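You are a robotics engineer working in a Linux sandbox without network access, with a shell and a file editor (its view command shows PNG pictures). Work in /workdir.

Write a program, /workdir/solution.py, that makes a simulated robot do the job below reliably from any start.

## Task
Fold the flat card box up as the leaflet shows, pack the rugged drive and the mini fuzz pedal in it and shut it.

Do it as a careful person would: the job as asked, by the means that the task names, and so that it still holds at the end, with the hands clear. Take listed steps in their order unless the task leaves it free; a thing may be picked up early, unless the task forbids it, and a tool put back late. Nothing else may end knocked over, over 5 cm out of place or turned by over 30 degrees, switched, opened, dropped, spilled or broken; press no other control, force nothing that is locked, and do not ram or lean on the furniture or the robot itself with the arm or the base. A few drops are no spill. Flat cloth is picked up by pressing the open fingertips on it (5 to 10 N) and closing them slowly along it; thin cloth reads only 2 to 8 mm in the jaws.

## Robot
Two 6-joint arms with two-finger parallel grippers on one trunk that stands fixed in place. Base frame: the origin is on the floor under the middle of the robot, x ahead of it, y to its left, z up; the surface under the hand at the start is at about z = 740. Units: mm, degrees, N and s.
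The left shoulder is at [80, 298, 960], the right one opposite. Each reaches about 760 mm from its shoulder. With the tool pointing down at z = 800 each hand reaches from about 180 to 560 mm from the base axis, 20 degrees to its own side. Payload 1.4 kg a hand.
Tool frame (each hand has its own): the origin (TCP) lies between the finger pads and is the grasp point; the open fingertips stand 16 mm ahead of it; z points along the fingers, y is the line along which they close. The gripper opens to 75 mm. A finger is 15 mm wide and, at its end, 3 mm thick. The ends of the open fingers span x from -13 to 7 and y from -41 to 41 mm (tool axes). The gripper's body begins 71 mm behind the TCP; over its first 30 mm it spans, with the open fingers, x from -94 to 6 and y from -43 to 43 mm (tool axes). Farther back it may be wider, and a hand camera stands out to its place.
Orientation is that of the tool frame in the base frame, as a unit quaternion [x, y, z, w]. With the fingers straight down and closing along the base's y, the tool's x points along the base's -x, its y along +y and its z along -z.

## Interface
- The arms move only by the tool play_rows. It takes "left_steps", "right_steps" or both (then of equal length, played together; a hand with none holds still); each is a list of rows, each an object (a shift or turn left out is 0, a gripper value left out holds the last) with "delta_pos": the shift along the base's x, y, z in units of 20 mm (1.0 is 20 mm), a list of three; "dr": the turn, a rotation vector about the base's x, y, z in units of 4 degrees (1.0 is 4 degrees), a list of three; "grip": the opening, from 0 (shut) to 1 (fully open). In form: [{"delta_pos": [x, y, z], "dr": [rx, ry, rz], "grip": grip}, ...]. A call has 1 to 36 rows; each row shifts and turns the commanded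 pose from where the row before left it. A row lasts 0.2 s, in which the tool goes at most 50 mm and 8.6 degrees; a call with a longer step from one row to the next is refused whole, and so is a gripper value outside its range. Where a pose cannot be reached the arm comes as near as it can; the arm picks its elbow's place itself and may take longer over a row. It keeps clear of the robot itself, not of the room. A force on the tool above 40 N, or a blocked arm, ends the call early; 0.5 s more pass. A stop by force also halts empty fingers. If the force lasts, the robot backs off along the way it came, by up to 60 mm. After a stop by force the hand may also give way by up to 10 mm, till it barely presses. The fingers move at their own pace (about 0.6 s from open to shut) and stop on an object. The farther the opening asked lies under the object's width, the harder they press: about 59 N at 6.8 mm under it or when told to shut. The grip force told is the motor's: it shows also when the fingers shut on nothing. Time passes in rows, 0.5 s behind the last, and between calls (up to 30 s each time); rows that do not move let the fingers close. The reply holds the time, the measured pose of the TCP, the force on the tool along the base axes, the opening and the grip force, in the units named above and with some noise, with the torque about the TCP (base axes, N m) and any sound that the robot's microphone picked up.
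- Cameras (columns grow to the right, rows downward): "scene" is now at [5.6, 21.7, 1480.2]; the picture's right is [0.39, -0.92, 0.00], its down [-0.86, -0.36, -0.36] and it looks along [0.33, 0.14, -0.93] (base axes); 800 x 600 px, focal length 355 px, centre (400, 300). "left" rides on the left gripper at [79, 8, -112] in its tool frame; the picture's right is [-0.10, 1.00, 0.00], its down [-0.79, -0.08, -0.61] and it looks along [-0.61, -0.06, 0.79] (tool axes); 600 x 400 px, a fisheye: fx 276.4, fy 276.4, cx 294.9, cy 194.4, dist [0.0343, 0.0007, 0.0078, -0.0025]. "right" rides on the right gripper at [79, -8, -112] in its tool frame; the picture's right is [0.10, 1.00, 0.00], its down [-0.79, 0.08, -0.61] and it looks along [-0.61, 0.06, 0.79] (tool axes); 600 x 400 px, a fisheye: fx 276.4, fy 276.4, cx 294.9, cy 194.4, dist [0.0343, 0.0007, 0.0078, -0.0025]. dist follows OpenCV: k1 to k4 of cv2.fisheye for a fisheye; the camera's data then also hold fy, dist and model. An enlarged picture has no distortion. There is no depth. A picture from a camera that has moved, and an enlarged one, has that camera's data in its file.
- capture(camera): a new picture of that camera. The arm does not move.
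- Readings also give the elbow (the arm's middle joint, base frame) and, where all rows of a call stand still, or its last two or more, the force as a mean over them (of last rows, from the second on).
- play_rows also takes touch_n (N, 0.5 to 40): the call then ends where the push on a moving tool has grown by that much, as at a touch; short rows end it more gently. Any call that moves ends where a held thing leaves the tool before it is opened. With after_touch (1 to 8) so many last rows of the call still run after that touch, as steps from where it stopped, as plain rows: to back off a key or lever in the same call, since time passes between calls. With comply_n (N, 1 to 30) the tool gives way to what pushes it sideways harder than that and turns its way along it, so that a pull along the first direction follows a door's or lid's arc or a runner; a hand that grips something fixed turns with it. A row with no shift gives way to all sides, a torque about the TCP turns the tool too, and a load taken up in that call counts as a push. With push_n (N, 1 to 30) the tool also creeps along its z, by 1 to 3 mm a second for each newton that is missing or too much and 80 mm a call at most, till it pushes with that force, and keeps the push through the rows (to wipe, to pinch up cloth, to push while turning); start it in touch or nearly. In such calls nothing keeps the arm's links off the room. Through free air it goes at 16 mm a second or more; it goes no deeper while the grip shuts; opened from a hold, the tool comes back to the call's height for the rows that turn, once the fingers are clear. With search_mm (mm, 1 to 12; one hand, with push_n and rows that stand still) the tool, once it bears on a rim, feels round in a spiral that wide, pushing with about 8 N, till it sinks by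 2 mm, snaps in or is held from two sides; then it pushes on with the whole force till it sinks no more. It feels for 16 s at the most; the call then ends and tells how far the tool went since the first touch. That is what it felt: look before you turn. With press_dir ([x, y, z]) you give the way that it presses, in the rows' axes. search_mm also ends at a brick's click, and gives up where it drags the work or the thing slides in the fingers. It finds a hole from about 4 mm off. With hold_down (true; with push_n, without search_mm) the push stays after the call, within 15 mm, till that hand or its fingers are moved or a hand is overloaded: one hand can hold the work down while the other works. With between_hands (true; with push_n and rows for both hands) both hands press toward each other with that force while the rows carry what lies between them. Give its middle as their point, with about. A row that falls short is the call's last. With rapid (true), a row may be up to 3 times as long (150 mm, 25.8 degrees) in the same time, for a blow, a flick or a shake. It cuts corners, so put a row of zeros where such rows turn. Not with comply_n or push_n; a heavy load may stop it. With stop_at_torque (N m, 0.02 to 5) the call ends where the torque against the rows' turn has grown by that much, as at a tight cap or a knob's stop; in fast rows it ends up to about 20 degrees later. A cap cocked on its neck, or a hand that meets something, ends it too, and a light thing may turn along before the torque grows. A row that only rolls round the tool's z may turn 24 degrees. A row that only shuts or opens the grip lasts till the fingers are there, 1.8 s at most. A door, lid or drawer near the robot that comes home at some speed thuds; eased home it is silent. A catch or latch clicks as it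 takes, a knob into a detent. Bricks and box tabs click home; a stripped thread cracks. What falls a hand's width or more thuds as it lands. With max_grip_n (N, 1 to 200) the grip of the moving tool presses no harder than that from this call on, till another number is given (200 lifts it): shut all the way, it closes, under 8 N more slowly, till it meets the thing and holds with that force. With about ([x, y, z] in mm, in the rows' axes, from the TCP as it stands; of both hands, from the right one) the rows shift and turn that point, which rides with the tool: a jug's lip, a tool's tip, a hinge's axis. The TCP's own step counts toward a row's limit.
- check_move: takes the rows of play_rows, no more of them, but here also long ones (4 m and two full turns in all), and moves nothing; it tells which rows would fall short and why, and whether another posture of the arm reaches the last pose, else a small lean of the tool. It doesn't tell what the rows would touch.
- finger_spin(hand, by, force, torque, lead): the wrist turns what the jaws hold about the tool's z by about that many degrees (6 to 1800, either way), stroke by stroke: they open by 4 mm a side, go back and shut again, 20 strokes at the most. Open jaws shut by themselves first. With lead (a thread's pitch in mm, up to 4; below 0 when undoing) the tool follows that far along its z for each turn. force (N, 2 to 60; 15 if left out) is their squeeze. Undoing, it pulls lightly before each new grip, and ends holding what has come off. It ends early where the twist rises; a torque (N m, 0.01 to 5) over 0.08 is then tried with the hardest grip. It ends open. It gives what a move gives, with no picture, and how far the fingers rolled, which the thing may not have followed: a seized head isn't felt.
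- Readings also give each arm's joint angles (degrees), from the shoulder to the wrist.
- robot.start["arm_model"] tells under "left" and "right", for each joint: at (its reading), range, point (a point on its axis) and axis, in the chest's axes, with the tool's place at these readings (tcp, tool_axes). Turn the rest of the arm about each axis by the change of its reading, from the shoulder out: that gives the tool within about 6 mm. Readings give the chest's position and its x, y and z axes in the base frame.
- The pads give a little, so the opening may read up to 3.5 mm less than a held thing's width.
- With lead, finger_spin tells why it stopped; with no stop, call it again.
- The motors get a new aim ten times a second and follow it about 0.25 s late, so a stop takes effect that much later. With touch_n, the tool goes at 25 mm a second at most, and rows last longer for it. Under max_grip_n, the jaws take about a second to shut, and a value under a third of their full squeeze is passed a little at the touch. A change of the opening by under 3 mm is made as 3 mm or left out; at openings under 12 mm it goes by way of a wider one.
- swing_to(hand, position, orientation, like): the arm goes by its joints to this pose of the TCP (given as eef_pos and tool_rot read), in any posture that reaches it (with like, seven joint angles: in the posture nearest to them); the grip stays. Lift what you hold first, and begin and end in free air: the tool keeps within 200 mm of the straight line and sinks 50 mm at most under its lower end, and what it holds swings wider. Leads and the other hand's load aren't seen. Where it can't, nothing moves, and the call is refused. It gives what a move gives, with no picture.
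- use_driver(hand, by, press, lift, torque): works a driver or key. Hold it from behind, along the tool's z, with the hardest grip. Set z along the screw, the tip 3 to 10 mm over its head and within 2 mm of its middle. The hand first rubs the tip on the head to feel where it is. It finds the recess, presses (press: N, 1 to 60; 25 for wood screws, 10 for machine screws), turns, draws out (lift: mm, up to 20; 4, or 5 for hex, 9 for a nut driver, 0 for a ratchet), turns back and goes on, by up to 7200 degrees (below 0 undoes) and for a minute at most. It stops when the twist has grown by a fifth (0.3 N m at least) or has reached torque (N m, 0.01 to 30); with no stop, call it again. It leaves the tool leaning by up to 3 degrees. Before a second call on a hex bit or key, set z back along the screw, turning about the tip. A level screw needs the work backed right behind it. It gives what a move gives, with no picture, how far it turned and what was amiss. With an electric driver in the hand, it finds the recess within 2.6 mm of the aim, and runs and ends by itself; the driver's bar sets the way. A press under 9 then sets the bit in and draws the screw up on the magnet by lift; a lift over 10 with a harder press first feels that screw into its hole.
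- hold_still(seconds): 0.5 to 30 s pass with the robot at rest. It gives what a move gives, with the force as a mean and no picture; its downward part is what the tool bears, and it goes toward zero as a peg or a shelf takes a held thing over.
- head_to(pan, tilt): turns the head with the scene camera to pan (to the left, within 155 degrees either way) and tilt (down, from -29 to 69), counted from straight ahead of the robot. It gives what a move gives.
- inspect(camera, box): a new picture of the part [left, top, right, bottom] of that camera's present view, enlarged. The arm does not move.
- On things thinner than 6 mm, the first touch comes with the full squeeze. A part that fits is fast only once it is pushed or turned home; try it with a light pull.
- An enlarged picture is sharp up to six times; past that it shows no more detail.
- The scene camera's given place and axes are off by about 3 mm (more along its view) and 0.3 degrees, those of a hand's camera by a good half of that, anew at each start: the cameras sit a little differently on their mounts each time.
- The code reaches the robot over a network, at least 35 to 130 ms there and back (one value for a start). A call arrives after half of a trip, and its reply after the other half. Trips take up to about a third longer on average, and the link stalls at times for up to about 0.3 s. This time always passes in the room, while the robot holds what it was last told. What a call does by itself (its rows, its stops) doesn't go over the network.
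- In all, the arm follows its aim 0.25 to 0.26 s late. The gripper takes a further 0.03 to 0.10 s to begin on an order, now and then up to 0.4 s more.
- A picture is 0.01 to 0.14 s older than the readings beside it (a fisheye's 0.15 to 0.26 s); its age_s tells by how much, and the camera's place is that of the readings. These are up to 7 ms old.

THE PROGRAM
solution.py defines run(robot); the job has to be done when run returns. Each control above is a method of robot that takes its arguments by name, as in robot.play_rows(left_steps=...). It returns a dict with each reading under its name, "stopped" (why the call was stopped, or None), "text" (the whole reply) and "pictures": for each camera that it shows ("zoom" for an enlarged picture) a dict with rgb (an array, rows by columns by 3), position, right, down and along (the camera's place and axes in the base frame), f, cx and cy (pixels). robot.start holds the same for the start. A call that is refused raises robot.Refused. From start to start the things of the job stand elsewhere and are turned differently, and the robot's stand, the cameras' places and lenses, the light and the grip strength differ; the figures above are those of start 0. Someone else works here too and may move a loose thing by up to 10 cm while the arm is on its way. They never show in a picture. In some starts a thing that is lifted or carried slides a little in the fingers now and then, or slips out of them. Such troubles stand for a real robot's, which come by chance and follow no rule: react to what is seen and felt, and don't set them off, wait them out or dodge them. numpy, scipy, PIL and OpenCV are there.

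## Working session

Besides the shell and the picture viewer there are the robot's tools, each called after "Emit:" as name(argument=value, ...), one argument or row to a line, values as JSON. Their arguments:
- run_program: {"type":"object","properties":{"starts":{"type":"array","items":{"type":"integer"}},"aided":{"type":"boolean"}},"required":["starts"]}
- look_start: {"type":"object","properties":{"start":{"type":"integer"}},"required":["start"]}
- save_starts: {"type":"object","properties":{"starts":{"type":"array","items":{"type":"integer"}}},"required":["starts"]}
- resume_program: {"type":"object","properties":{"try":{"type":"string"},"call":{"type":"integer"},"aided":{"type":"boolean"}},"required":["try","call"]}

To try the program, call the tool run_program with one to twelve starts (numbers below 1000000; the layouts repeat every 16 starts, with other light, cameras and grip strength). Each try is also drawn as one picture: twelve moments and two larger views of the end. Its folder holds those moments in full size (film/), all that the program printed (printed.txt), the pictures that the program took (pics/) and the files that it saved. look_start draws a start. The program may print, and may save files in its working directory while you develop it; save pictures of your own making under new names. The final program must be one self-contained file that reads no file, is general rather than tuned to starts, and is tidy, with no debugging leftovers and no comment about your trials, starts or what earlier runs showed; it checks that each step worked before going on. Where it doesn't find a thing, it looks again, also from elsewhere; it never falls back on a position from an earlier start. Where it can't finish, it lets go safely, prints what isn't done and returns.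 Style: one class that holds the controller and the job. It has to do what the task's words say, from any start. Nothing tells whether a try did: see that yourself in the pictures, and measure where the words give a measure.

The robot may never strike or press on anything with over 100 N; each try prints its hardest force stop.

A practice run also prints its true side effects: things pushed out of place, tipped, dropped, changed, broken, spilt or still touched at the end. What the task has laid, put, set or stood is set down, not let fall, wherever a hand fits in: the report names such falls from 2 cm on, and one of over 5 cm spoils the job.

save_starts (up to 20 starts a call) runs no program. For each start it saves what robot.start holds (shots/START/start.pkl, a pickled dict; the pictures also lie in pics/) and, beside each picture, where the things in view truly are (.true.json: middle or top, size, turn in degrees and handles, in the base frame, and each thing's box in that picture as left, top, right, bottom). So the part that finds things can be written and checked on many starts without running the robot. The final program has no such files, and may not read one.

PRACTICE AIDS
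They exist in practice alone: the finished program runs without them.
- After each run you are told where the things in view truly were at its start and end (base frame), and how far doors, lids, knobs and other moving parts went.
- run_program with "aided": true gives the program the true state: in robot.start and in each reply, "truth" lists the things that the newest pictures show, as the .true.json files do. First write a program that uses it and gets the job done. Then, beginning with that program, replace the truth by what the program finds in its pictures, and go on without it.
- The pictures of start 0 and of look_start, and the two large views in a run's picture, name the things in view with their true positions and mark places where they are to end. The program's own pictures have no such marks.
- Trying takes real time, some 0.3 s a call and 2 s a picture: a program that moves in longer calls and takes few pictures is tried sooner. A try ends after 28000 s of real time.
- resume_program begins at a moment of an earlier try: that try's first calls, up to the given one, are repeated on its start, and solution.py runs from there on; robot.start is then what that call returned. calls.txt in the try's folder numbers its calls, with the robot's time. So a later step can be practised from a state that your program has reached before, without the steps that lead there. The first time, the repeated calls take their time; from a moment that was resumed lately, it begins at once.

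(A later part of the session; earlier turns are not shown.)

```bash
cd /workdir && wc -l dev/*_*.py && cat dev/mk.py && cat dev/z_dev.py
```

```text
  166 dev/a_math.py
  122 dev/b_card.py
  281 dev/c_ctrl.py
  268 dev/c_see.py
  137 dev/c_take.py
  322 dev/d_job.py
  128 dev/e_run.py
   84 dev/z_dev.py
 1508 total
# mk.py experiment.py [run mark] : builds solution.py; prints the call number to resume from
import sys,pickle,base64,glob,zlib
src=''.join(open(f).read() for f in sorted(glob.glob('/workdir/dev/[a-z]_*.py')))
st=''
if len(sys.argv)>2:
    n,s=pickle.load(open(glob.glob(f'/workdir/runs/{sys.argv[2]}*')[0]+'/states.pkl','rb'))[sys.argv[3]]; st=base64.b64encode(zlib.compress(s)).decode(); print('resume call',n)
open('/workdir/solution.py','w').write(src+f'\nSTATE={st!r}\nVERBOSE=True\n'+open(sys.argv[1]).read())
# offline dry run: perfect tracking, no pictures
import os,numpy as np
if not os.environ.get('NODRY'):
  os.chdir('/tmp'); G={}; exec(compile(open('/workdir/solution.py').read(),'sol','exec'),G); H=G['HANDS']
  now={h+k:v for h in H for k,v in (('_eef_pos',[300,G['SIGN'][h]*300,1000]),('_tool_rot',[0,1,0,0]),('_gripper_width',2.2),('_finger_force',0),('_ft_force',[0,0,0]),('_wrist_torque',[0,0,0]))}; now.update(t=0,stopped=None,text='')
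  class R: start=now
  class Dry(G['Dev']):
    def joints(s,h): return s.planned[h][2] if h in s.planned else np.array([0,10,80,85,90,0.])
    def call(s,*a,**k): return now
    def look(s,*a,**k): pass
    cheat=snap=anchor=look
    def mark(s,n): s.last=n
    def note(s,*a): pass
    def tell(s,*a): return ''
    def play(s,track,*a):
        import traceback; fr=[f for f in traceback.extract_stack() if f.filename=='sol' and f.name not in('move','travel','follow','go')][-1]; w=(fr.name,fr.lineno)
        c=s.clear(track)
        if (c[0][0]<8 or c[1][0]<-5) and (w,0) not in said: said.add((w,0)); print('DRY clear',c,w)
        for h in track:
            s.push[h],s.opening[h]=track[h][-1][2],track[h][-1][1]
            for q,_,_ in track[h]:
                t,A=s.true_tcp(h,q,0,s.errors[h]); t=t+A@G['TCP_TO_TIP']
                if not s.reaches(h,t,A,2) and (w,1) not in said: said.add((w,1)); print('DRY reach',h,w,q.round(),t.round())
        return now
  said=set(); G['VERBOSE']=False
  try: G['experiment'](Dry(R))
  except Exception as e:
    import traceback; print('DRY EXC',[(f.name,f.lineno) for f in traceback.extract_tb(e.__traceback__)][1:],repr(e))

STRICT=True
import pickle, base64, traceback, zlib
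np.set_printoptions(precision=1, suppress=True, linewidth=220)
SHORT={'left side':'ls','right side':'rs','left front ear':'lf','right front ear':'rf','left back ear':'lb','right back ear':'rb','front wall':'F','wall top':'T','inner wall':'I','back wall':'B','lid':'L','lid flap':'fl','left lid wing':'lw','right lid wing':'rw'}
def hull(h,q,g=0):
    L,A=links(h,q); M=MIRROR if h=='right' else np.eye(3); f=M@rz(-q[0])@ry(q[1]+q[2]+q[3]-180)@[40,0,0]; t=L[4]+A@TCP_TO_TIP
    S=[(L[2],40),(L[3],40),(L[2]+f,45),(L[3]+f,45),((L[2]+L[3])/2+f,45),(.25*L[1]+.75*L[2],35)]+[(t+A@p,r) for p,r in (([-41,0,-145],36),([-65,0,-102],45),([-18,0,-102],45),([-25,g/2,-60],28),([-5,g/2,-25],14),([82,SIGN[h]*8,-128],28),([-25,-g/2,-60],28),([-5,-g/2,-25],14))]
    return np.array([p for p,r in S]),np.array([r for p,r in S])
def clearance(ql,qr,gl=0,gr=0):
    (a,ra),(b,rb)=hull('left',ql,gl),hull('right',qr,gr); g=np.linalg.norm(a[:,None]-b,axis=2)-ra[:,None]-rb
    return round(g.min()),*map(int,np.unravel_index(g.argmin(),g.shape))
class Dev(BoxPacker):
    def clear(self,track):
        n=max(map(len,track.values())); out=[]
        for lead in (0,1):
            def row(h,k):
                q,g,p=track[h][k] if h in track else (self.joints(h),self.opening[h],self.push[h])
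                w=np.clip((q-(track[h][k-1][0] if k else self.joints(h)))/.08,-1,1) if h in track else np.zeros(6)
                return q+lead*self.lead(h,q,w,p),g
            out.append(min(clearance(l[0],r[0],l[1],r[1]) for l,r in ((row('left',k),row('right',k)) for k in range(n))))
        return out
    def play(self,track,*a):
        c=self.clear(track)
        if c[0][0]<12 or c[1][0]<0: self.note('CLEAR',c)
        return super().play(track,*a)
    def __init__(self, robot):
        super().__init__(robot)
        self.n=0; self.truth={t['name']:t for t in robot.start.get('truth') or []}; self.states={}; self.shots=[]
        self.out=open('log.txt','w')
        if STATE:
            self.__dict__.update(pickle.loads(zlib.decompress(base64.b64decode(STATE))))
    def note(self,*a):
        print(self.n,*[round(x,1) if isinstance(x,float) else x for x in a],file=self.out,flush=True)
    def dump(self):
        d={k:v for k,v in self.__dict__.items() if k not in('robot','now','out','states','shots')}
        if d['overview']: d['overview']={k:v for k,v in d['overview'].items() if np.ndim(v)<2 or k=='axes'}
        return pickle.dumps(d)
    def mark(self,name):
        self.states[name]=(self.n,self.dump()); pickle.dump(self.states,open('states.pkl','wb')); self.note('=== MARK',name,'t',self.now['t'],'F',self.now['left_ft_force'],self.now['right_ft_force'])
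    def call(self,name,**kw):
        r=super().call(name,**kw); self.n+=1
        if r['stopped']: self.note('STOPPED',r['stopped'])
        extra=[l for l in r['text'].split('\n') if not l.startswith(('t:','left_','right_','left joints','right joints','chest','head pan','taken','stops so far','stopped in')) and 'times; it has' not in l]
        if extra: self.note('TEXT',extra)
        if STRICT and (r['stopped'] and 'left the tool' not in r['stopped'] or 'leant' in r['text'] or 'out of reach' in r['text']): raise RuntimeError('stop')
        if r.get('pictures'):
            self.seen={t['name']:t for t in r.get('truth') or []}; self.truth.update(self.seen)
            for k,c in r['pictures'].items():
                self.shots.append(dict(n=self.n,cam=k,truth=self.seen,now={a:b for a,b in self.now.items() if a not in('pictures','truth','text')},state=self.dump()))
            pickle.dump(self.shots,open('shots.pkl','wb'))
        return r
    def move(self,*a,**kw):
        r=super().move(*a,**kw)
        if VERBOSE:
            for h in HANDS:
                if h in kw:
                    w=[x for x in (kw[h] if isinstance(kw[h],list) else [kw[h]]) if 'at' in x]
                    p=self.tip(h)[0]; B=rz(self.box[2]) if self.box is not None else np.eye(3)
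                    self.note('  ',h[0],self.in_box(p) if self.box is not None else p,'err',(p-w[-1]['at'])@B if w else '','F',np.array(r[h+'_ft_force'])@B,'w',r[h+'_gripper_width'])
        return r
    def tell(self,full=False):
        b=self.seen.get('flat card box'); now={SHORT[k[14:]]:round(t['now']) for k,t in sorted(self.seen.items()) if k[14:] in SHORT}
        if b: now['box']=f"{[int(x) for x in b['centre']]},{b['yaw']+90:.0f},t{b['tilt']}"
        old=self.__dict__.setdefault('told',{}); out=' '.join(f'{k}={v}' for k,v in now.items() if v!=(0 if full else old.get(k,0))); old.update(now); return out
    def fin(self,h,finger=0):
        p,A=self.tip(h); return self.in_box(p+finger*A[:,1]*self.now[h+'_gripper_width']/2),np.array(self.now[h+'_ft_force'])@rz(self.box[2])
    def cheat(self):
        self.look(self.on_box(0,0,20),330); t=self.seen.get('flat card box')
        if t: self.box=np.array([*t['centre'][:2],t['yaw']+90])+self.off
        self.note('CHEAT',self.tell(True))
    def peek(self,at=(0,0,20),span=330):
        self.look(self.on_box(*at),span); return self.tell()
    def snap(self,label='',at=(0,0,20),span=330,cam=None,box=None):
        if cam and box: self.call('inspect',camera=cam,box=box)
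        elif cam: self.call('capture',camera=cam)
        else: self.look(self.on_box(*at),span)
        self.note('SNAP',label,self.tell())

def run(robot):
    d=Dev(robot)
    try: experiment(d)
    except Exception as e: d.note('EXC',[(f.name,f.lineno) for f in traceback.extract_tb(e.__traceback__)][1:],repr(e)); print('EXC')
    d.mark('end')
```

```bash
cd /workdir && cat dev/a_math.py dev/b_card.py
```

```text
import re
from itertools import product

import cv2
import numpy as np
from scipy.ndimage import gaussian_filter1d, map_coordinates
from scipy.optimize import least_squares
from scipy.spatial.transform import Rotation

TABLE = 740.0
CARD = 3.0
HANDS = ('left', 'right')
SIGN = {'left': 1, 'right': -1}
OTHER = {'left': 'right', 'right': 'left'}
UP = np.array([0.0, 0.0, 1.0])
DOWN = np.diag([-1.0, 1.0, -1.0])
MIRROR = np.diag([1.0, -1.0, 1.0])
PARKED = {hand: np.array([250.0, s * 380, 960]) for hand, s in SIGN.items()}

# The grid on which pictures are laid out as a map of the table.
CELL = 3.0
MAP = np.stack(np.meshgrid(np.arange(90, 850, CELL), np.arange(-480, 560, CELL), TABLE, indexing='ij'), -1)[:, :, 0]

# The arm: six joints in degrees, the right arm being the mirror image of the left one.
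JOINT_LOW = np.array([-148.0, -88, 19, -88, 2, -118])
JOINT_HIGH = np.array([173.0, 118, 175, 88, 178, 118])
STIFFNESS = np.array([80.0, 80, 80, 10, 10, 10])
BACKLASH = np.array([0.18, 0.07, 0.0, 0.14, 0.15, 0.14])
WRIST_TO_TCP = np.array([44.0, 0.0, 166.3])
TCP_TO_TIP = np.array([-3.0, 0.0, 16.0])
FLEX = np.array([0.3, 0.3, 0.15])
HAND_HULL = np.array([[89, 0, -145, 29], [-55, 0, -205, 48], [0, 50, -97, 18], [0, -50, -97, 18], [-82, 0, -105, 45],
                      [4, 0, 0, 23], [-3, 0, -56, 34], [0, 35, -99, 18],
                      [4, 0, 0, 23], [-3, 0, -56, 34], [0, -35, -99, 18]])
BODY_CORNER = np.array([146.0, 859.0])


def turn(vector):
    """Rotation matrix of a rotation vector in degrees."""
    return cv2.Rodrigues(np.radians(np.asarray(vector, float)))[0]


def turn_of(matrix):
    return Rotation.from_matrix(matrix).as_rotvec(degrees=True)


def rx(angle):
    return turn([angle, 0, 0])


def ry(angle):
    return turn([0, angle, 0])


def rz(angle):
    return turn([0, 0, angle])


def cosd(angle):
    return np.cos(np.radians(angle))


def sind(angle):
    return np.sin(np.radians(angle))


def atand(y, x):
    return np.degrees(np.arctan2(y, x))


def wrap(angle, period=360):
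    return (angle + period / 2) % period - period / 2


def links(hand, q):
    """Shoulder, elbow, the two wrist points and the TCP, and the tool's axes."""
    axes = rz(-q[0])
    points = [np.array([60.0, 300.0, 960.0]) + axes @ [20, 0, 0]]
    for angle, link in ((q[1], [0, 0, 264]), (q[2] - 90, [245, 0, 60]), (q[3] - 90, [0, 0, -74])):
        axes = axes @ ry(angle)
        points.append(points[-1] + axes @ link)
    axes = axes @ rx(q[4] - 90) @ rz(q[5]) @ DOWN
    points = np.array(points + [points[-1] + axes @ WRIST_TO_TCP])
    if hand == 'right':
        return points @ MIRROR, MIRROR @ axes @ MIRROR
    return points, axes


def forward(hand, q):
    points, axes = links(hand, q)
    return points[-1], axes


def inverse(hand, tcp, axes):
    """Joint angles for a TCP pose; NaN where the arm is too short."""
    if hand == 'right':
        tcp, axes = MIRROR @ tcp, MIRROR @ axes @ MIRROR
    wrist = tcp - axes @ WRIST_TO_TCP - [60, 300, 960]
    swing = -atand(wrist[1], wrist[0])
    m = rz(swing) @ axes @ DOWN
    pitch, roll, spin = atand(m[0, 2], m[2, 2]), atand(-m[1, 2], np.hypot(m[1, 0], m[1, 1])), atand(m[1, 0], m[1, 1])
    x, _, z = rz(swing) @ wrist - [20, 0, 0] + ry(pitch) @ [0, 0, 74]
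    reach, upper, fore = np.hypot(x, z), 264.0, np.hypot(245, 60)
    if not 30 < reach < upper + fore:
        return np.full(6, np.nan)
    lift = atand(x, z) - np.degrees(np.arccos((upper**2 + reach**2 - fore**2) / (2 * upper * reach)))
    bend = 180 + atand(60, 245) - np.degrees(np.arccos((upper**2 + fore**2 - reach**2) / (2 * upper * fore)))
    return np.array([swing, lift, bend, pitch - lift - bend + 180, roll + 90, spin])


def jacobian(hand, q):
    """Millimetres of the fingertip for each degree of a joint."""
    def tip(angles):
        tcp, axes = forward(hand, angles)
        return tcp + axes @ TCP_TO_TIP
    here = tip(q)
    return np.array([(tip(q + step) - here) / 0.01 for step in 0.01 * np.eye(6)]).T


def friction(q):
    """Degrees by which the joints trail their commands; the shoulder's grows with the weight that it bears."""
    points, axes = links('left', np.r_[0, q[1:]])
    x = points[:, 0] - points[0, 0]
    load = 9.81e-3 * (1.47 * x[1] / 2 + 0.98 * (x[1] + x[2]) / 2 + 0.87 * x[3] + 0.7 * (x[3] + 75 * axes[0, 2]))
    return np.array([0.41, 0.5 + 0.125 * abs(load), 1.1, 1.3, 1.0, 0.85])


def body_gap(tip, axes, gap=0):
    """Distance between a hand and the robot's trunk."""
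    hull = tip + HAND_HULL[:, :3] @ axes.T + np.outer([0] * 5 + [1] * 3 + [-1] * 3, gap / 2 * axes[:, 1])
    return (np.linalg.norm(np.maximum(hull[:, ::2] - BODY_CORNER, 0), axis=1) - HAND_HULL[:, 3]).min()


def project(camera, points):
    """Pixel indices of points in the base frame."""
    x, y, z = np.moveaxis((np.asarray(points, float) - camera['position']) @ camera['axes'], -1, 0)
    if camera.get('model') == 'fisheye':
        radius = np.hypot(x, y) + 1e-9
        angle = np.minimum(np.arctan2(radius, z), 1.6)
        scale = angle * np.polyval(np.r_[camera['dist'][::-1], 1], angle**2) / radius
    else:
        scale = 1 / np.maximum(z, 1.0)
    return np.stack([camera['cx'] - 0.5 + camera['f'] * x * scale,
                     camera['cy'] - 0.5 + camera.get('fy', camera['f']) * y * scale], -1)


def sample(image, pixels, outside=0.0):
    return map_coordinates(image, [pixels[..., 1], pixels[..., 0]], order=1, cval=outside)

def on_map(points):
    """Where points of the base frame lie in a map of the table, as column and row."""
    return (np.asarray(points)[..., 1::-1] - MAP[0, 0, 1::-1]) / CELL


def covered(polygons, margin=0):
    """The map of what lies within margin mm of these convex polygons."""
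    mask = np.ones(MAP.shape[:2], np.uint8)
    for corners in polygons:
        cv2.fillConvexPoly(mask, cv2.convexHull(np.int32(np.rint(on_map(corners)))), 0)
    return distances(mask) <= margin


def distances(free):
    return CELL * cv2.distanceTransform(np.uint8(free), cv2.DIST_L2, 5)



# The blank, in the box's frame: x from the floor's middle toward the lid, y to the left, z up.
def both_sides(half):
    return half + [(x, -y) for x, y in half[::-1]]


def blank_panels():
    """name: (parent, point on the crease, axis of the crease, outline)."""
    panels = {
        'floor': (None, None, None, both_sides([(66.6, 91.4), (-66.6, 91.4)])),
        'front': ('floor', (-66.6, 0), (0, 1), both_sides([(-66.6, 93.4), (-110.5, 93.4)])),
        'top': ('front', (-109.8, 0), (0, 1), both_sides([(-110.5, 89.5), (-116.4, 89.5)])),
        'inner': ('top', (-116.4, 0), (0, 1), both_sides([(-116.4, 89.3), (-157.7, 86.4)])),
        'back': ('floor', (66.6, 0), (0, -1), both_sides([(110.5, 92), (66.6, 92)])),
        'lid': ('back', (109.6, 0), (0, -1), both_sides([(233.6, 88), (110.5, 88)])),
        'flap': ('lid', (232.6, 0), (0, -1), both_sides([(268.6, 72), (233.6, 83)])),
    }
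    for hand, s in SIGN.items():
        def own(outline):
            return [(x, s * y) for x, y in outline[::s]]
        panels[hand + ' tab'] = ('inner', (-157.7, 0), (0, 1), own(
            [(-157.7, 68), (-160.7, 66), (-160.7, 35), (-157.7, 33)]))
        panels[hand + ' side'] = ('floor', (0, s * 91.4), (s, 0), own(
            [(64, 91.4), (64, 135), (-64, 135), (-64, 91.4)]))
        panels[hand + ' front ear'] = (hand + ' side', (-63.1, 0), (0, 1), own(
            [(-64, 95), (-64, 133.4), (-99.5, 133.4), (-119.3, 123), (-119.3, 95)]))
        panels[hand + ' back ear'] = (hand + ' side', (63.1, 0), (0, -1), own(
            [(115, 95), (115, 123), (94.5, 133.4), (64, 133.4), (64, 95)]))
        panels[hand + ' wing'] = ('lid', (0, s * 87.1), (s, 0), own(
            [(227.5, 87.1), (214, 122.6), (156, 122.6), (145, 118), (134, 112), (124.5, 104), (118.5, 95),
             (116.5, 87.1)]))
    return panels


PANELS = blank_panels()
LID = ('back', 'lid', 'flap', 'left wing', 'right wing')
FRONT = ('front', 'top', 'inner', 'left tab', 'right tab')
TRAY = ('floor', 'front', 'left side', 'right side')
FLUTE = 7.66
ITEMS = {'drive': (94, 52, 17), 'pedal': (91, 39, 20)}


def folded(name, folds, points=(0, 0, 0)):
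    """Where points of a panel, given as on the flat blank, lie with these fold angles; and the panel's axes."""
    points, axes = np.asarray(points, float), np.eye(3)
    while name != 'floor':
        parent, crease, axis, _ = PANELS[name]
        swing, pivot = turn(folds.get(name, 0) * np.array([*axis, 0])), np.array([*crease, CARD / 2])
        points, axes, name = (points - pivot) @ swing.T + pivot, swing @ axes, parent
    return points, axes


def prism(outline, *heights):
    return np.array([(x, y, z) for x, y in outline for z in heights], float)


def box_solids(folds):
    return {name: folded(name, folds, prism(panel[3], 0, CARD))[0] for name, panel in PANELS.items()}


def item_solids(name):
    length, width, height = ITEMS[name]
    return {name: prism(both_sides([(length / 2, width / 2), (-length / 2, width / 2)]), 5, height)}


def placed(pose, points):
    """From the frame of a thing at pose (x, y, heading) on the table into the base frame."""
    return np.asarray(points) @ rz(pose[2]).T + [pose[0], pose[1], TABLE]


def unplaced(pose, points):
    return (np.asarray(points) - [pose[0], pose[1], TABLE]) @ rz(pose[2])


def cast(points, eye):
    """Where the lines of sight through these points meet the plane z = 0."""
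    return eye[:2] + (points[..., :2] - eye[:2]) * eye[2] / (eye[2] - points[..., 2:])


def outward(steps):
    return steps[:, ::-1] * [1, -1] / (np.linalg.norm(steps, axis=1)[:, None] + 1e-9)


def silhouette(solids, names, eye):
    """Points where the named convex solids stand against open table, and the outline's direction at each."""
    rims = {name: corners[cv2.convexHull(np.float32(cast(corners, eye)), returnPoints=False)[:, 0]]
            for name, corners in solids.items()}
    points, ways = [], []
    for name in names:
        for a, b in zip(rims[name], np.roll(rims[name], -1, 0)):
            length = np.linalg.norm(b - a)
            for run in np.arange(2.5, length - 2, 4):
                ways.append((b - a) / length)
                points.append(a + run * ways[-1])
    points, ways = np.array(points), np.array(ways)
    flat = cast(points, eye)
    beside = flat + np.array([1, 4, 7])[:, None, None] * outward(cast(points + ways, eye) - flat)
    clear = np.ones(len(points), bool)
    for rim in rims.values():
        rim = cast(rim, eye)
        normals = outward(np.roll(rim, -1, 0) - rim)
        clear &= (beside @ normals.T > (rim * normals).sum(1)).any(2).all(0)
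    return points[clear], ways[clear]


def finger_reach(axes, way, depth):
    """How far the shut fingers stand out from their tip along a direction, within depth of the tip."""
    return max((axes @ [x, y, -up]) @ way for up in (0, depth)
               for x in (6.2 + 0.07 * up, -6.2 - 0.7 * up) for y in (3 + 0.3 * up, -3 - 0.3 * up))


def lean(tilt, toward, spin=0):
    """Tool axes: spun about the vertical, then tilted so that the fingers point toward that heading."""
    return rz(toward) @ ry(-tilt) @ rz(spin - toward) @ DOWN

BENCH = np.array([386.0, 72, 0])
ELBOW_ROOM = prism(both_sides([(125, 150), (45, 195), (0, 195), (-45, 195), (-125, 150)]), 0)
# Postures from which a hand sights the blank: place over the bench, then tilt, roll and spin of the tool.
VIEWS = ((0, 70, 130, 20, 0, 0), (20, 70, 80, 25, -25, 80), (40, 20, 70, 40, 0, 0), (0, 0, 80, 30, 15, -80),
         (-20, 90, 60, 10, -20, 30), (40, 60, 70, 20, 20, -30), (-50, 40, 70, 10, -15, -40), (60, 60, 70, 30, 10, 60))
```

```bash
cd /workdir && cat dev/c_ctrl.py
```

```text
class BoxPacker:
    def __init__(self, robot):
        self.robot = robot
        self.now = robot.start
        self.clicks = 0
        self.aim = {hand: self.read_pose(hand) for hand in HANDS}
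        self.opening = {hand: 75.0 for hand in HANDS}
        self.push = {hand: np.zeros(3) for hand in HANDS}
        self.planned, self.commanded, self.sent = {}, {}, {}
        self.way = {hand: np.zeros(6) for hand in HANDS}
        self.drag = {hand: np.ones(6) for hand in HANDS}
        self.doubt = {hand: np.diag([0.3] * 3 + [0.01] * 3 + [0.1**2] * 6) for hand in HANDS}
        self.eased = {hand: True for hand in HANDS}
        self.errors = {hand: np.zeros(15) for hand in HANDS}
        self.sightings = {hand: [] for hand in HANDS}
        self.scene_shift = np.zeros(3)
        self.overview = self.box = self.bench = self.room = self.edge = None
        self.items = {}
        self.step = 'finding the things'
        self.folds = {name: 0.0 for name in PANELS if name != 'floor'}

    # ---- readings

    def call(self, name, **arguments):
        reply = getattr(self.robot, name)(**arguments)
        if 'left_eef_pos' in reply:
            self.now = reply
        self.clicks += reply['text'].count('click')
        return reply

    def read_pose(self, hand):
        return np.array(self.now[hand + '_eef_pos']), Rotation.from_quat(self.now[hand + '_tool_rot']).as_matrix()

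    def joints(self, hand):
        told = np.delete(self.now[hand + '_joint angles'], 2)
        fine = inverse(hand, *self.read_pose(hand))
        return fine if np.all(abs(fine - told) < 1) else told

    def true_tcp(self, hand, q, way, errors):
        tcp, axes = forward(hand, q + errors[:6] - BACKLASH * way)
        return tcp + errors[6:9], axes

    def tip(self, hand):
        """Where the point between the fingertips truly is, and the tool's axes."""
        tcp, axes = self.true_tcp(hand, self.joints(hand), self.way[hand], self.errors[hand])
        return tcp + axes @ TCP_TO_TIP, axes

    def joints_for(self, hand, tip, axes):
        errors = self.errors[hand]
        return inverse(hand, tip - axes @ TCP_TO_TIP - errors[6:9], axes) - errors[:6]

    def reaches(self, hand, tip, axes, margin=3):
        q = self.joints_for(hand, tip, axes)
        return bool(np.all(q > JOINT_LOW + margin) and np.all(q < JOINT_HIGH - margin) and q[2] > 22 + 2 * margin
                    and body_gap(tip, axes) > 2 * margin)

    def bearing(self, hand, at):
        return atand(at[1] - SIGN[hand] * 300, at[0] - 60)

    def leaning(self, hand, points, least=0):
        """The tool leaning along the arm just enough to reach all these points."""
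        bearing = self.bearing(hand, np.mean(points, 0))
        for tilt in range(least, 51, 5):
            axes = lean(tilt, bearing, bearing)
            if all(self.reaches(hand, point, axes, 7) for point in points):
                return axes
        return None

    # ---- motion

    def lead(self, hand, q, way, push):
        """How far each joint's command must lie ahead of it to overcome its friction and to give the push."""
        ahead = friction(q) * self.drag[hand] * way
        if push.any():
            ahead += np.degrees(np.degrees(jacobian(hand, q).T @ push) / 1000 / STIFFNESS)
        return ahead

    def learn(self, hand, wanted, way):
        """Kalman update of the commanded pose and the joints' friction from where a free move ended."""
        q = self.joints(hand)
        tcp, axes = forward(hand, q)
        ahead = [forward(hand, q + step) for step in 0.01 * np.eye(6)]
        rates = np.array([np.r_[at - tcp, turn_of(turned @ axes.T)] for at, turned in ahead]).T / 0.01
        slid = abs(way) == 1
        model = np.c_[np.linalg.inv(rates), -np.diag(friction(q) * way)][slid]
        noise = np.diag(np.array([0.12, 0.2, 0.25, 0.3, 0.2, 0.2])[slid]**2)
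        gain = self.doubt[hand] @ model.T @ np.linalg.inv(model @ self.doubt[hand] @ model.T + noise)
        change = gain @ np.clip(q - wanted, -2.5, 2.5)[slid]
        self.doubt[hand] -= gain @ model @ self.doubt[hand]
        self.aim[hand] = self.aim[hand][0] + change[:3], turn(change[3:6]) @ self.aim[hand][1]
        self.drag[hand] += change[6:]

    def move(self, speed=40, spin=25, free=False, by_joints=False, options=None, **paths):
        """Take the hands through their waypoints together; speed and spin are in mm and degrees a second.

        A waypoint holds any of: at (fingertip), axes, gap (opening, mm) and push (force, N)."""
        paths = {hand: path if isinstance(path, list) else [path] for hand, path in paths.items()}
        state, track = {}, {hand: [] for hand in paths}
        for hand in paths:
            at, axes = self.planned[hand][:2] if self.push[hand].any() else self.tip(hand)
            state[hand] = dict(at=at, axes=axes, gap=self.opening[hand], push=self.push[hand])
        for k in range(max(map(len, paths.values()))):
            goals = {hand: {**state[hand], **(path[k] if k < len(path) else {})} for hand, path in paths.items()}
            seconds = 0
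            for hand, goal in goals.items():
                seconds = max(seconds, np.linalg.norm(goal['at'] - state[hand]['at']) / speed, goal.pop('seconds', 0),
                              np.linalg.norm(turn_of(goal['axes'] @ state[hand]['axes'].T)) / spin,
                              abs(goal['gap'] - state[hand]['gap']) / 100,
                              np.linalg.norm(goal['push'] - state[hand]['push']) / 25)
            count = max(1, int(np.ceil(seconds / 0.2 - 0.2)))
            for hand, goal in goals.items():
                old = state[hand]
                swing = turn_of(goal['axes'] @ old['axes'].T)
                ends = [self.joints_for(hand, end['at'], end['axes']) for end in (old, goal)]
                for part in np.arange(1, count + 1) / count:
                    at, gap, push = (old[key] + part * (goal[key] - old[key]) for key in ('at', 'gap', 'push'))
                    q = (ends[0] + part * (ends[1] - ends[0]) if by_joints
                         else self.joints_for(hand, at, turn(part * swing) @ old['axes']))
                    if not (np.all(q > JOINT_LOW - 2) and np.all(q < JOINT_HIGH + 2)):
                        raise RuntimeError(f'the {hand} hand does not reach {np.round(at)} {q}')
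                    track[hand].append((q, gap, push))
            state = goals
        for steps in track.values():
            steps += steps[-1:] * (2 if speed > 80 else 1 if free else 0)
        try:
            self.play(track, free, options or {})
        except RuntimeError:
            self.push.update({hand: np.zeros(3) for hand in paths})
            raise
        for hand, goal in state.items():
            self.planned[hand] = goal['at'], goal['axes'], track[hand][-1][0]

    def play(self, track, free, options):
        """Send joint tracks as rows, each joint led by its friction. An idle arm is eased into its friction."""
        commands, ends = {}, {}
        count = max(map(len, track.values()))
        for hand in HANDS:
            q = self.joints(hand)
            if hand in track:
                slack, way = self.way[hand], np.zeros(6)
                last = q - BACKLASH * slack
                if self.push[hand].any():
                    last, way = self.planned[hand][2], slack * (not self.eased[hand])
                commands[hand] = []
                for q, gap, push in track[hand]:
                    way, slack = (np.clip(old + (q - last) / 0.08, -1, 1) for old in (way, slack))
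                    last, motor = q, q + BACKLASH * slack
                    commands[hand].append((motor + self.lead(hand, q, way, push), gap))
                ends[hand] = motor, way
                self.way[hand], self.push[hand], self.eased[hand] = slack, push, False
            elif not self.eased[hand]:
                commands[hand] = [(q + self.lead(hand, q, np.zeros(6), self.push[hand]), self.opening[hand])] * count
                self.eased[hand] = True
        self.commanded.update({hand: commands[hand][-1] for hand in commands})
        if self.send(commands, options) and free:
            for hand in ends:
                self.learn(hand, *ends[hand])

    def rows_for(self, commands):
        """The rows that take the commanded poses through these joint angles, and which command each row serves."""
        rows, served = {hand: [] for hand in commands}, []
        for k, together in enumerate(zip(*commands.values())):
            steps = {}
            for hand, (q, gap) in zip(commands, together):
                tcp, axes = forward(hand, np.clip(q, JOINT_LOW + 0.5, JOINT_HIGH - 0.5))
                while body_gap(tcp + axes @ TCP_TO_TIP, axes, max(gap, self.opening[hand])) < 5:
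                    tcp[0] += 1
                steps[hand] = tcp - self.aim[hand][0], turn_of(axes @ self.aim[hand][1].T), gap
                self.aim[hand] = tcp, axes
            parts = 1 + int(max(max(np.linalg.norm(shift) / 49, np.linalg.norm(swing) / 8.5)
                                for shift, swing, _ in steps.values()))
            for hand, (shift, swing, gap) in steps.items():
                row = dict(delta_pos=(shift / parts / 20).tolist(), dr=(swing / parts / 4).tolist())
                if gap != self.sent.get(hand):
                    row['grip'] = float(np.clip(gap / 75, 0, 1))
                    self.opening[hand] = self.sent[hand] = gap
                rows[hand] += [row] * parts
            served += [k] * parts
        return rows, served

    def send(self, commands, options):
        """Play joint commands; tells whether all went as commanded."""
        rows, served = self.rows_for(commands)
        whole = True
        for first in range(0, len(served), 36):
            reply = self.call('play_rows', **{hand + '_steps': rows[hand][first:first + 36] for hand in rows}, **options)
            if reply['stopped']:
                for hand in HANDS:
                    self.aim[hand], self.eased[hand] = self.read_pose(hand), False
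                    self.doubt[hand] += np.diag([30.0] * 3 + [1.0] * 3 + [0] * 6)
                self.sent = {}
                if 'left the tool' not in reply['stopped']:
                    raise RuntimeError(reply['stopped'])
                # Card that gives way in the jaws also counts as a lost thing; callers check their grip themselves.
                row = re.search(r'row (\d+)', reply['stopped'])
                done = served[min(first + (int(row[1]) if row else 36), len(served)) - 1]
                self.send({hand: commands.get(hand, [self.commanded[hand]] * (served[-1] + 1))[done:] for hand in HANDS},
                          options)
                return False
            for hand in rows:
                self.doubt[hand] += np.diag([0.15] * 3 + [0.001] * 3 + [0] * 6)
                if hand + ' hand out of reach' in reply['text']:
                    self.anchor(hand)
                    whole = False
        return whole

    def anchor(self, hand):
        """After rows that fell short the commanded pose is unknown: command the present one outright."""
        tcp, axes = self.aim[hand] = self.read_pose(hand)
        self.eased[hand] = False
        try:
            self.call('swing_to', hand=hand, position=tcp.tolist(), like=list(self.now[hand + '_joint angles']),
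                      orientation=Rotation.from_matrix(axes).as_quat().tolist())
        except self.robot.Refused:
            self.doubt[hand] += np.diag([100.0] * 3 + [9.0] * 3 + [0] * 6)

    def go(self, hand, at, axes, gap=None, speed=60, spin=30, by_joints=False, within=None, push=None):
        """Move through free air; with within, correct until the fingertip is that near."""
        point = dict(at=np.asarray(at, float), axes=axes, gap=self.opening[hand] if gap is None else gap,
                     push=np.zeros(3))
        self.move(speed, spin, True, by_joints, **{hand: dict(point)})
        for _ in range(3 if within else 0):
            if np.linalg.norm(self.tip(hand)[0] - at) < within:
                break
            self.move(speed, spin, True, **{hand: dict(point, seconds=0.4)})

    def follow(self, hand, points, within=3.5, most=6, speed=20):
        """Go through waypoints against a load, pushing up to most N harder where the fingertip stays behind."""
        extra = 0
        for point in points:
            way = point.pop('way', point['push'])
            way = way / np.linalg.norm(way)
            for _ in range(4):
                self.move(speed, **{hand: dict(point, push=point['push'] + extra * way)})
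                lack = (point['at'] + FLEX * self.push[hand] - self.tip(hand)[0]) @ way
                extra = np.clip(extra + np.clip(0.2 * lack, -1.5, 1.5), 0.5 - point['push'] @ way, most)
                if lack < within:
                    break

    def travel(self, **spots):
        self.move(150, 40, True, True, **spots)

    def rise(self, hand, height=85):
        """Take the push off and go straight up, drawing in as far as the arm's reach needs."""
        at, axes = self.tip(hand)
        above = np.r_[at[:2], max(at[2], TABLE + height)]
        for _ in range(20):
            if not self.joints_for(hand, above, axes)[2] > 24:
                above -= rz(self.bearing(hand, at)) @ [5, 0, 0]
        self.move(80, 25, **{hand: [dict(at=at, axes=axes, push=0 * UP), dict(at=above)]})

    def width(self, hand):
        return self.now[hand + '_gripper_width']

    def park(self, *hands):
        self.move(200, 40, True, True, **{hand: dict(at=PARKED[hand], axes=DOWN) for hand in hands})

    def withdraw(self, height=110):
        """Let go, rise clear and take both hands out of the head's view."""
        busy = [hand for hand in HANDS if np.linalg.norm(self.tip(hand)[0] - PARKED[hand]) > 60]
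        for hand in sorted(busy, key=lambda name: -self.push[name][2]):
            if self.width(hand) > 1 and self.now[hand + '_finger_force'] > 5:
                self.move(**{hand: [dict(gap=min(self.width(hand) + 35, 75)), dict(seconds=0.4)]})
            self.rise(hand, height)
            self.park(hand)

    # ---- the box's frame

    def on_box(self, x, y, z=0.0):
        return placed(self.box, [x, y, z])

    def in_box(self, point):
        return unplaced(self.box, point)

    def spot(self, at, axes, gap=0, finger=0, push=(0, 0, 0), **more):
        """A waypoint from the box's frame; finger +1 or -1 puts that one of the open fingers at the point."""
        axes = rz(self.box[2]) @ axes
        return dict(at=self.on_box(*at) - finger * gap / 2 * axes[:, 1], axes=axes, gap=gap,
                    push=rz(self.box[2]) @ push, **more)
```

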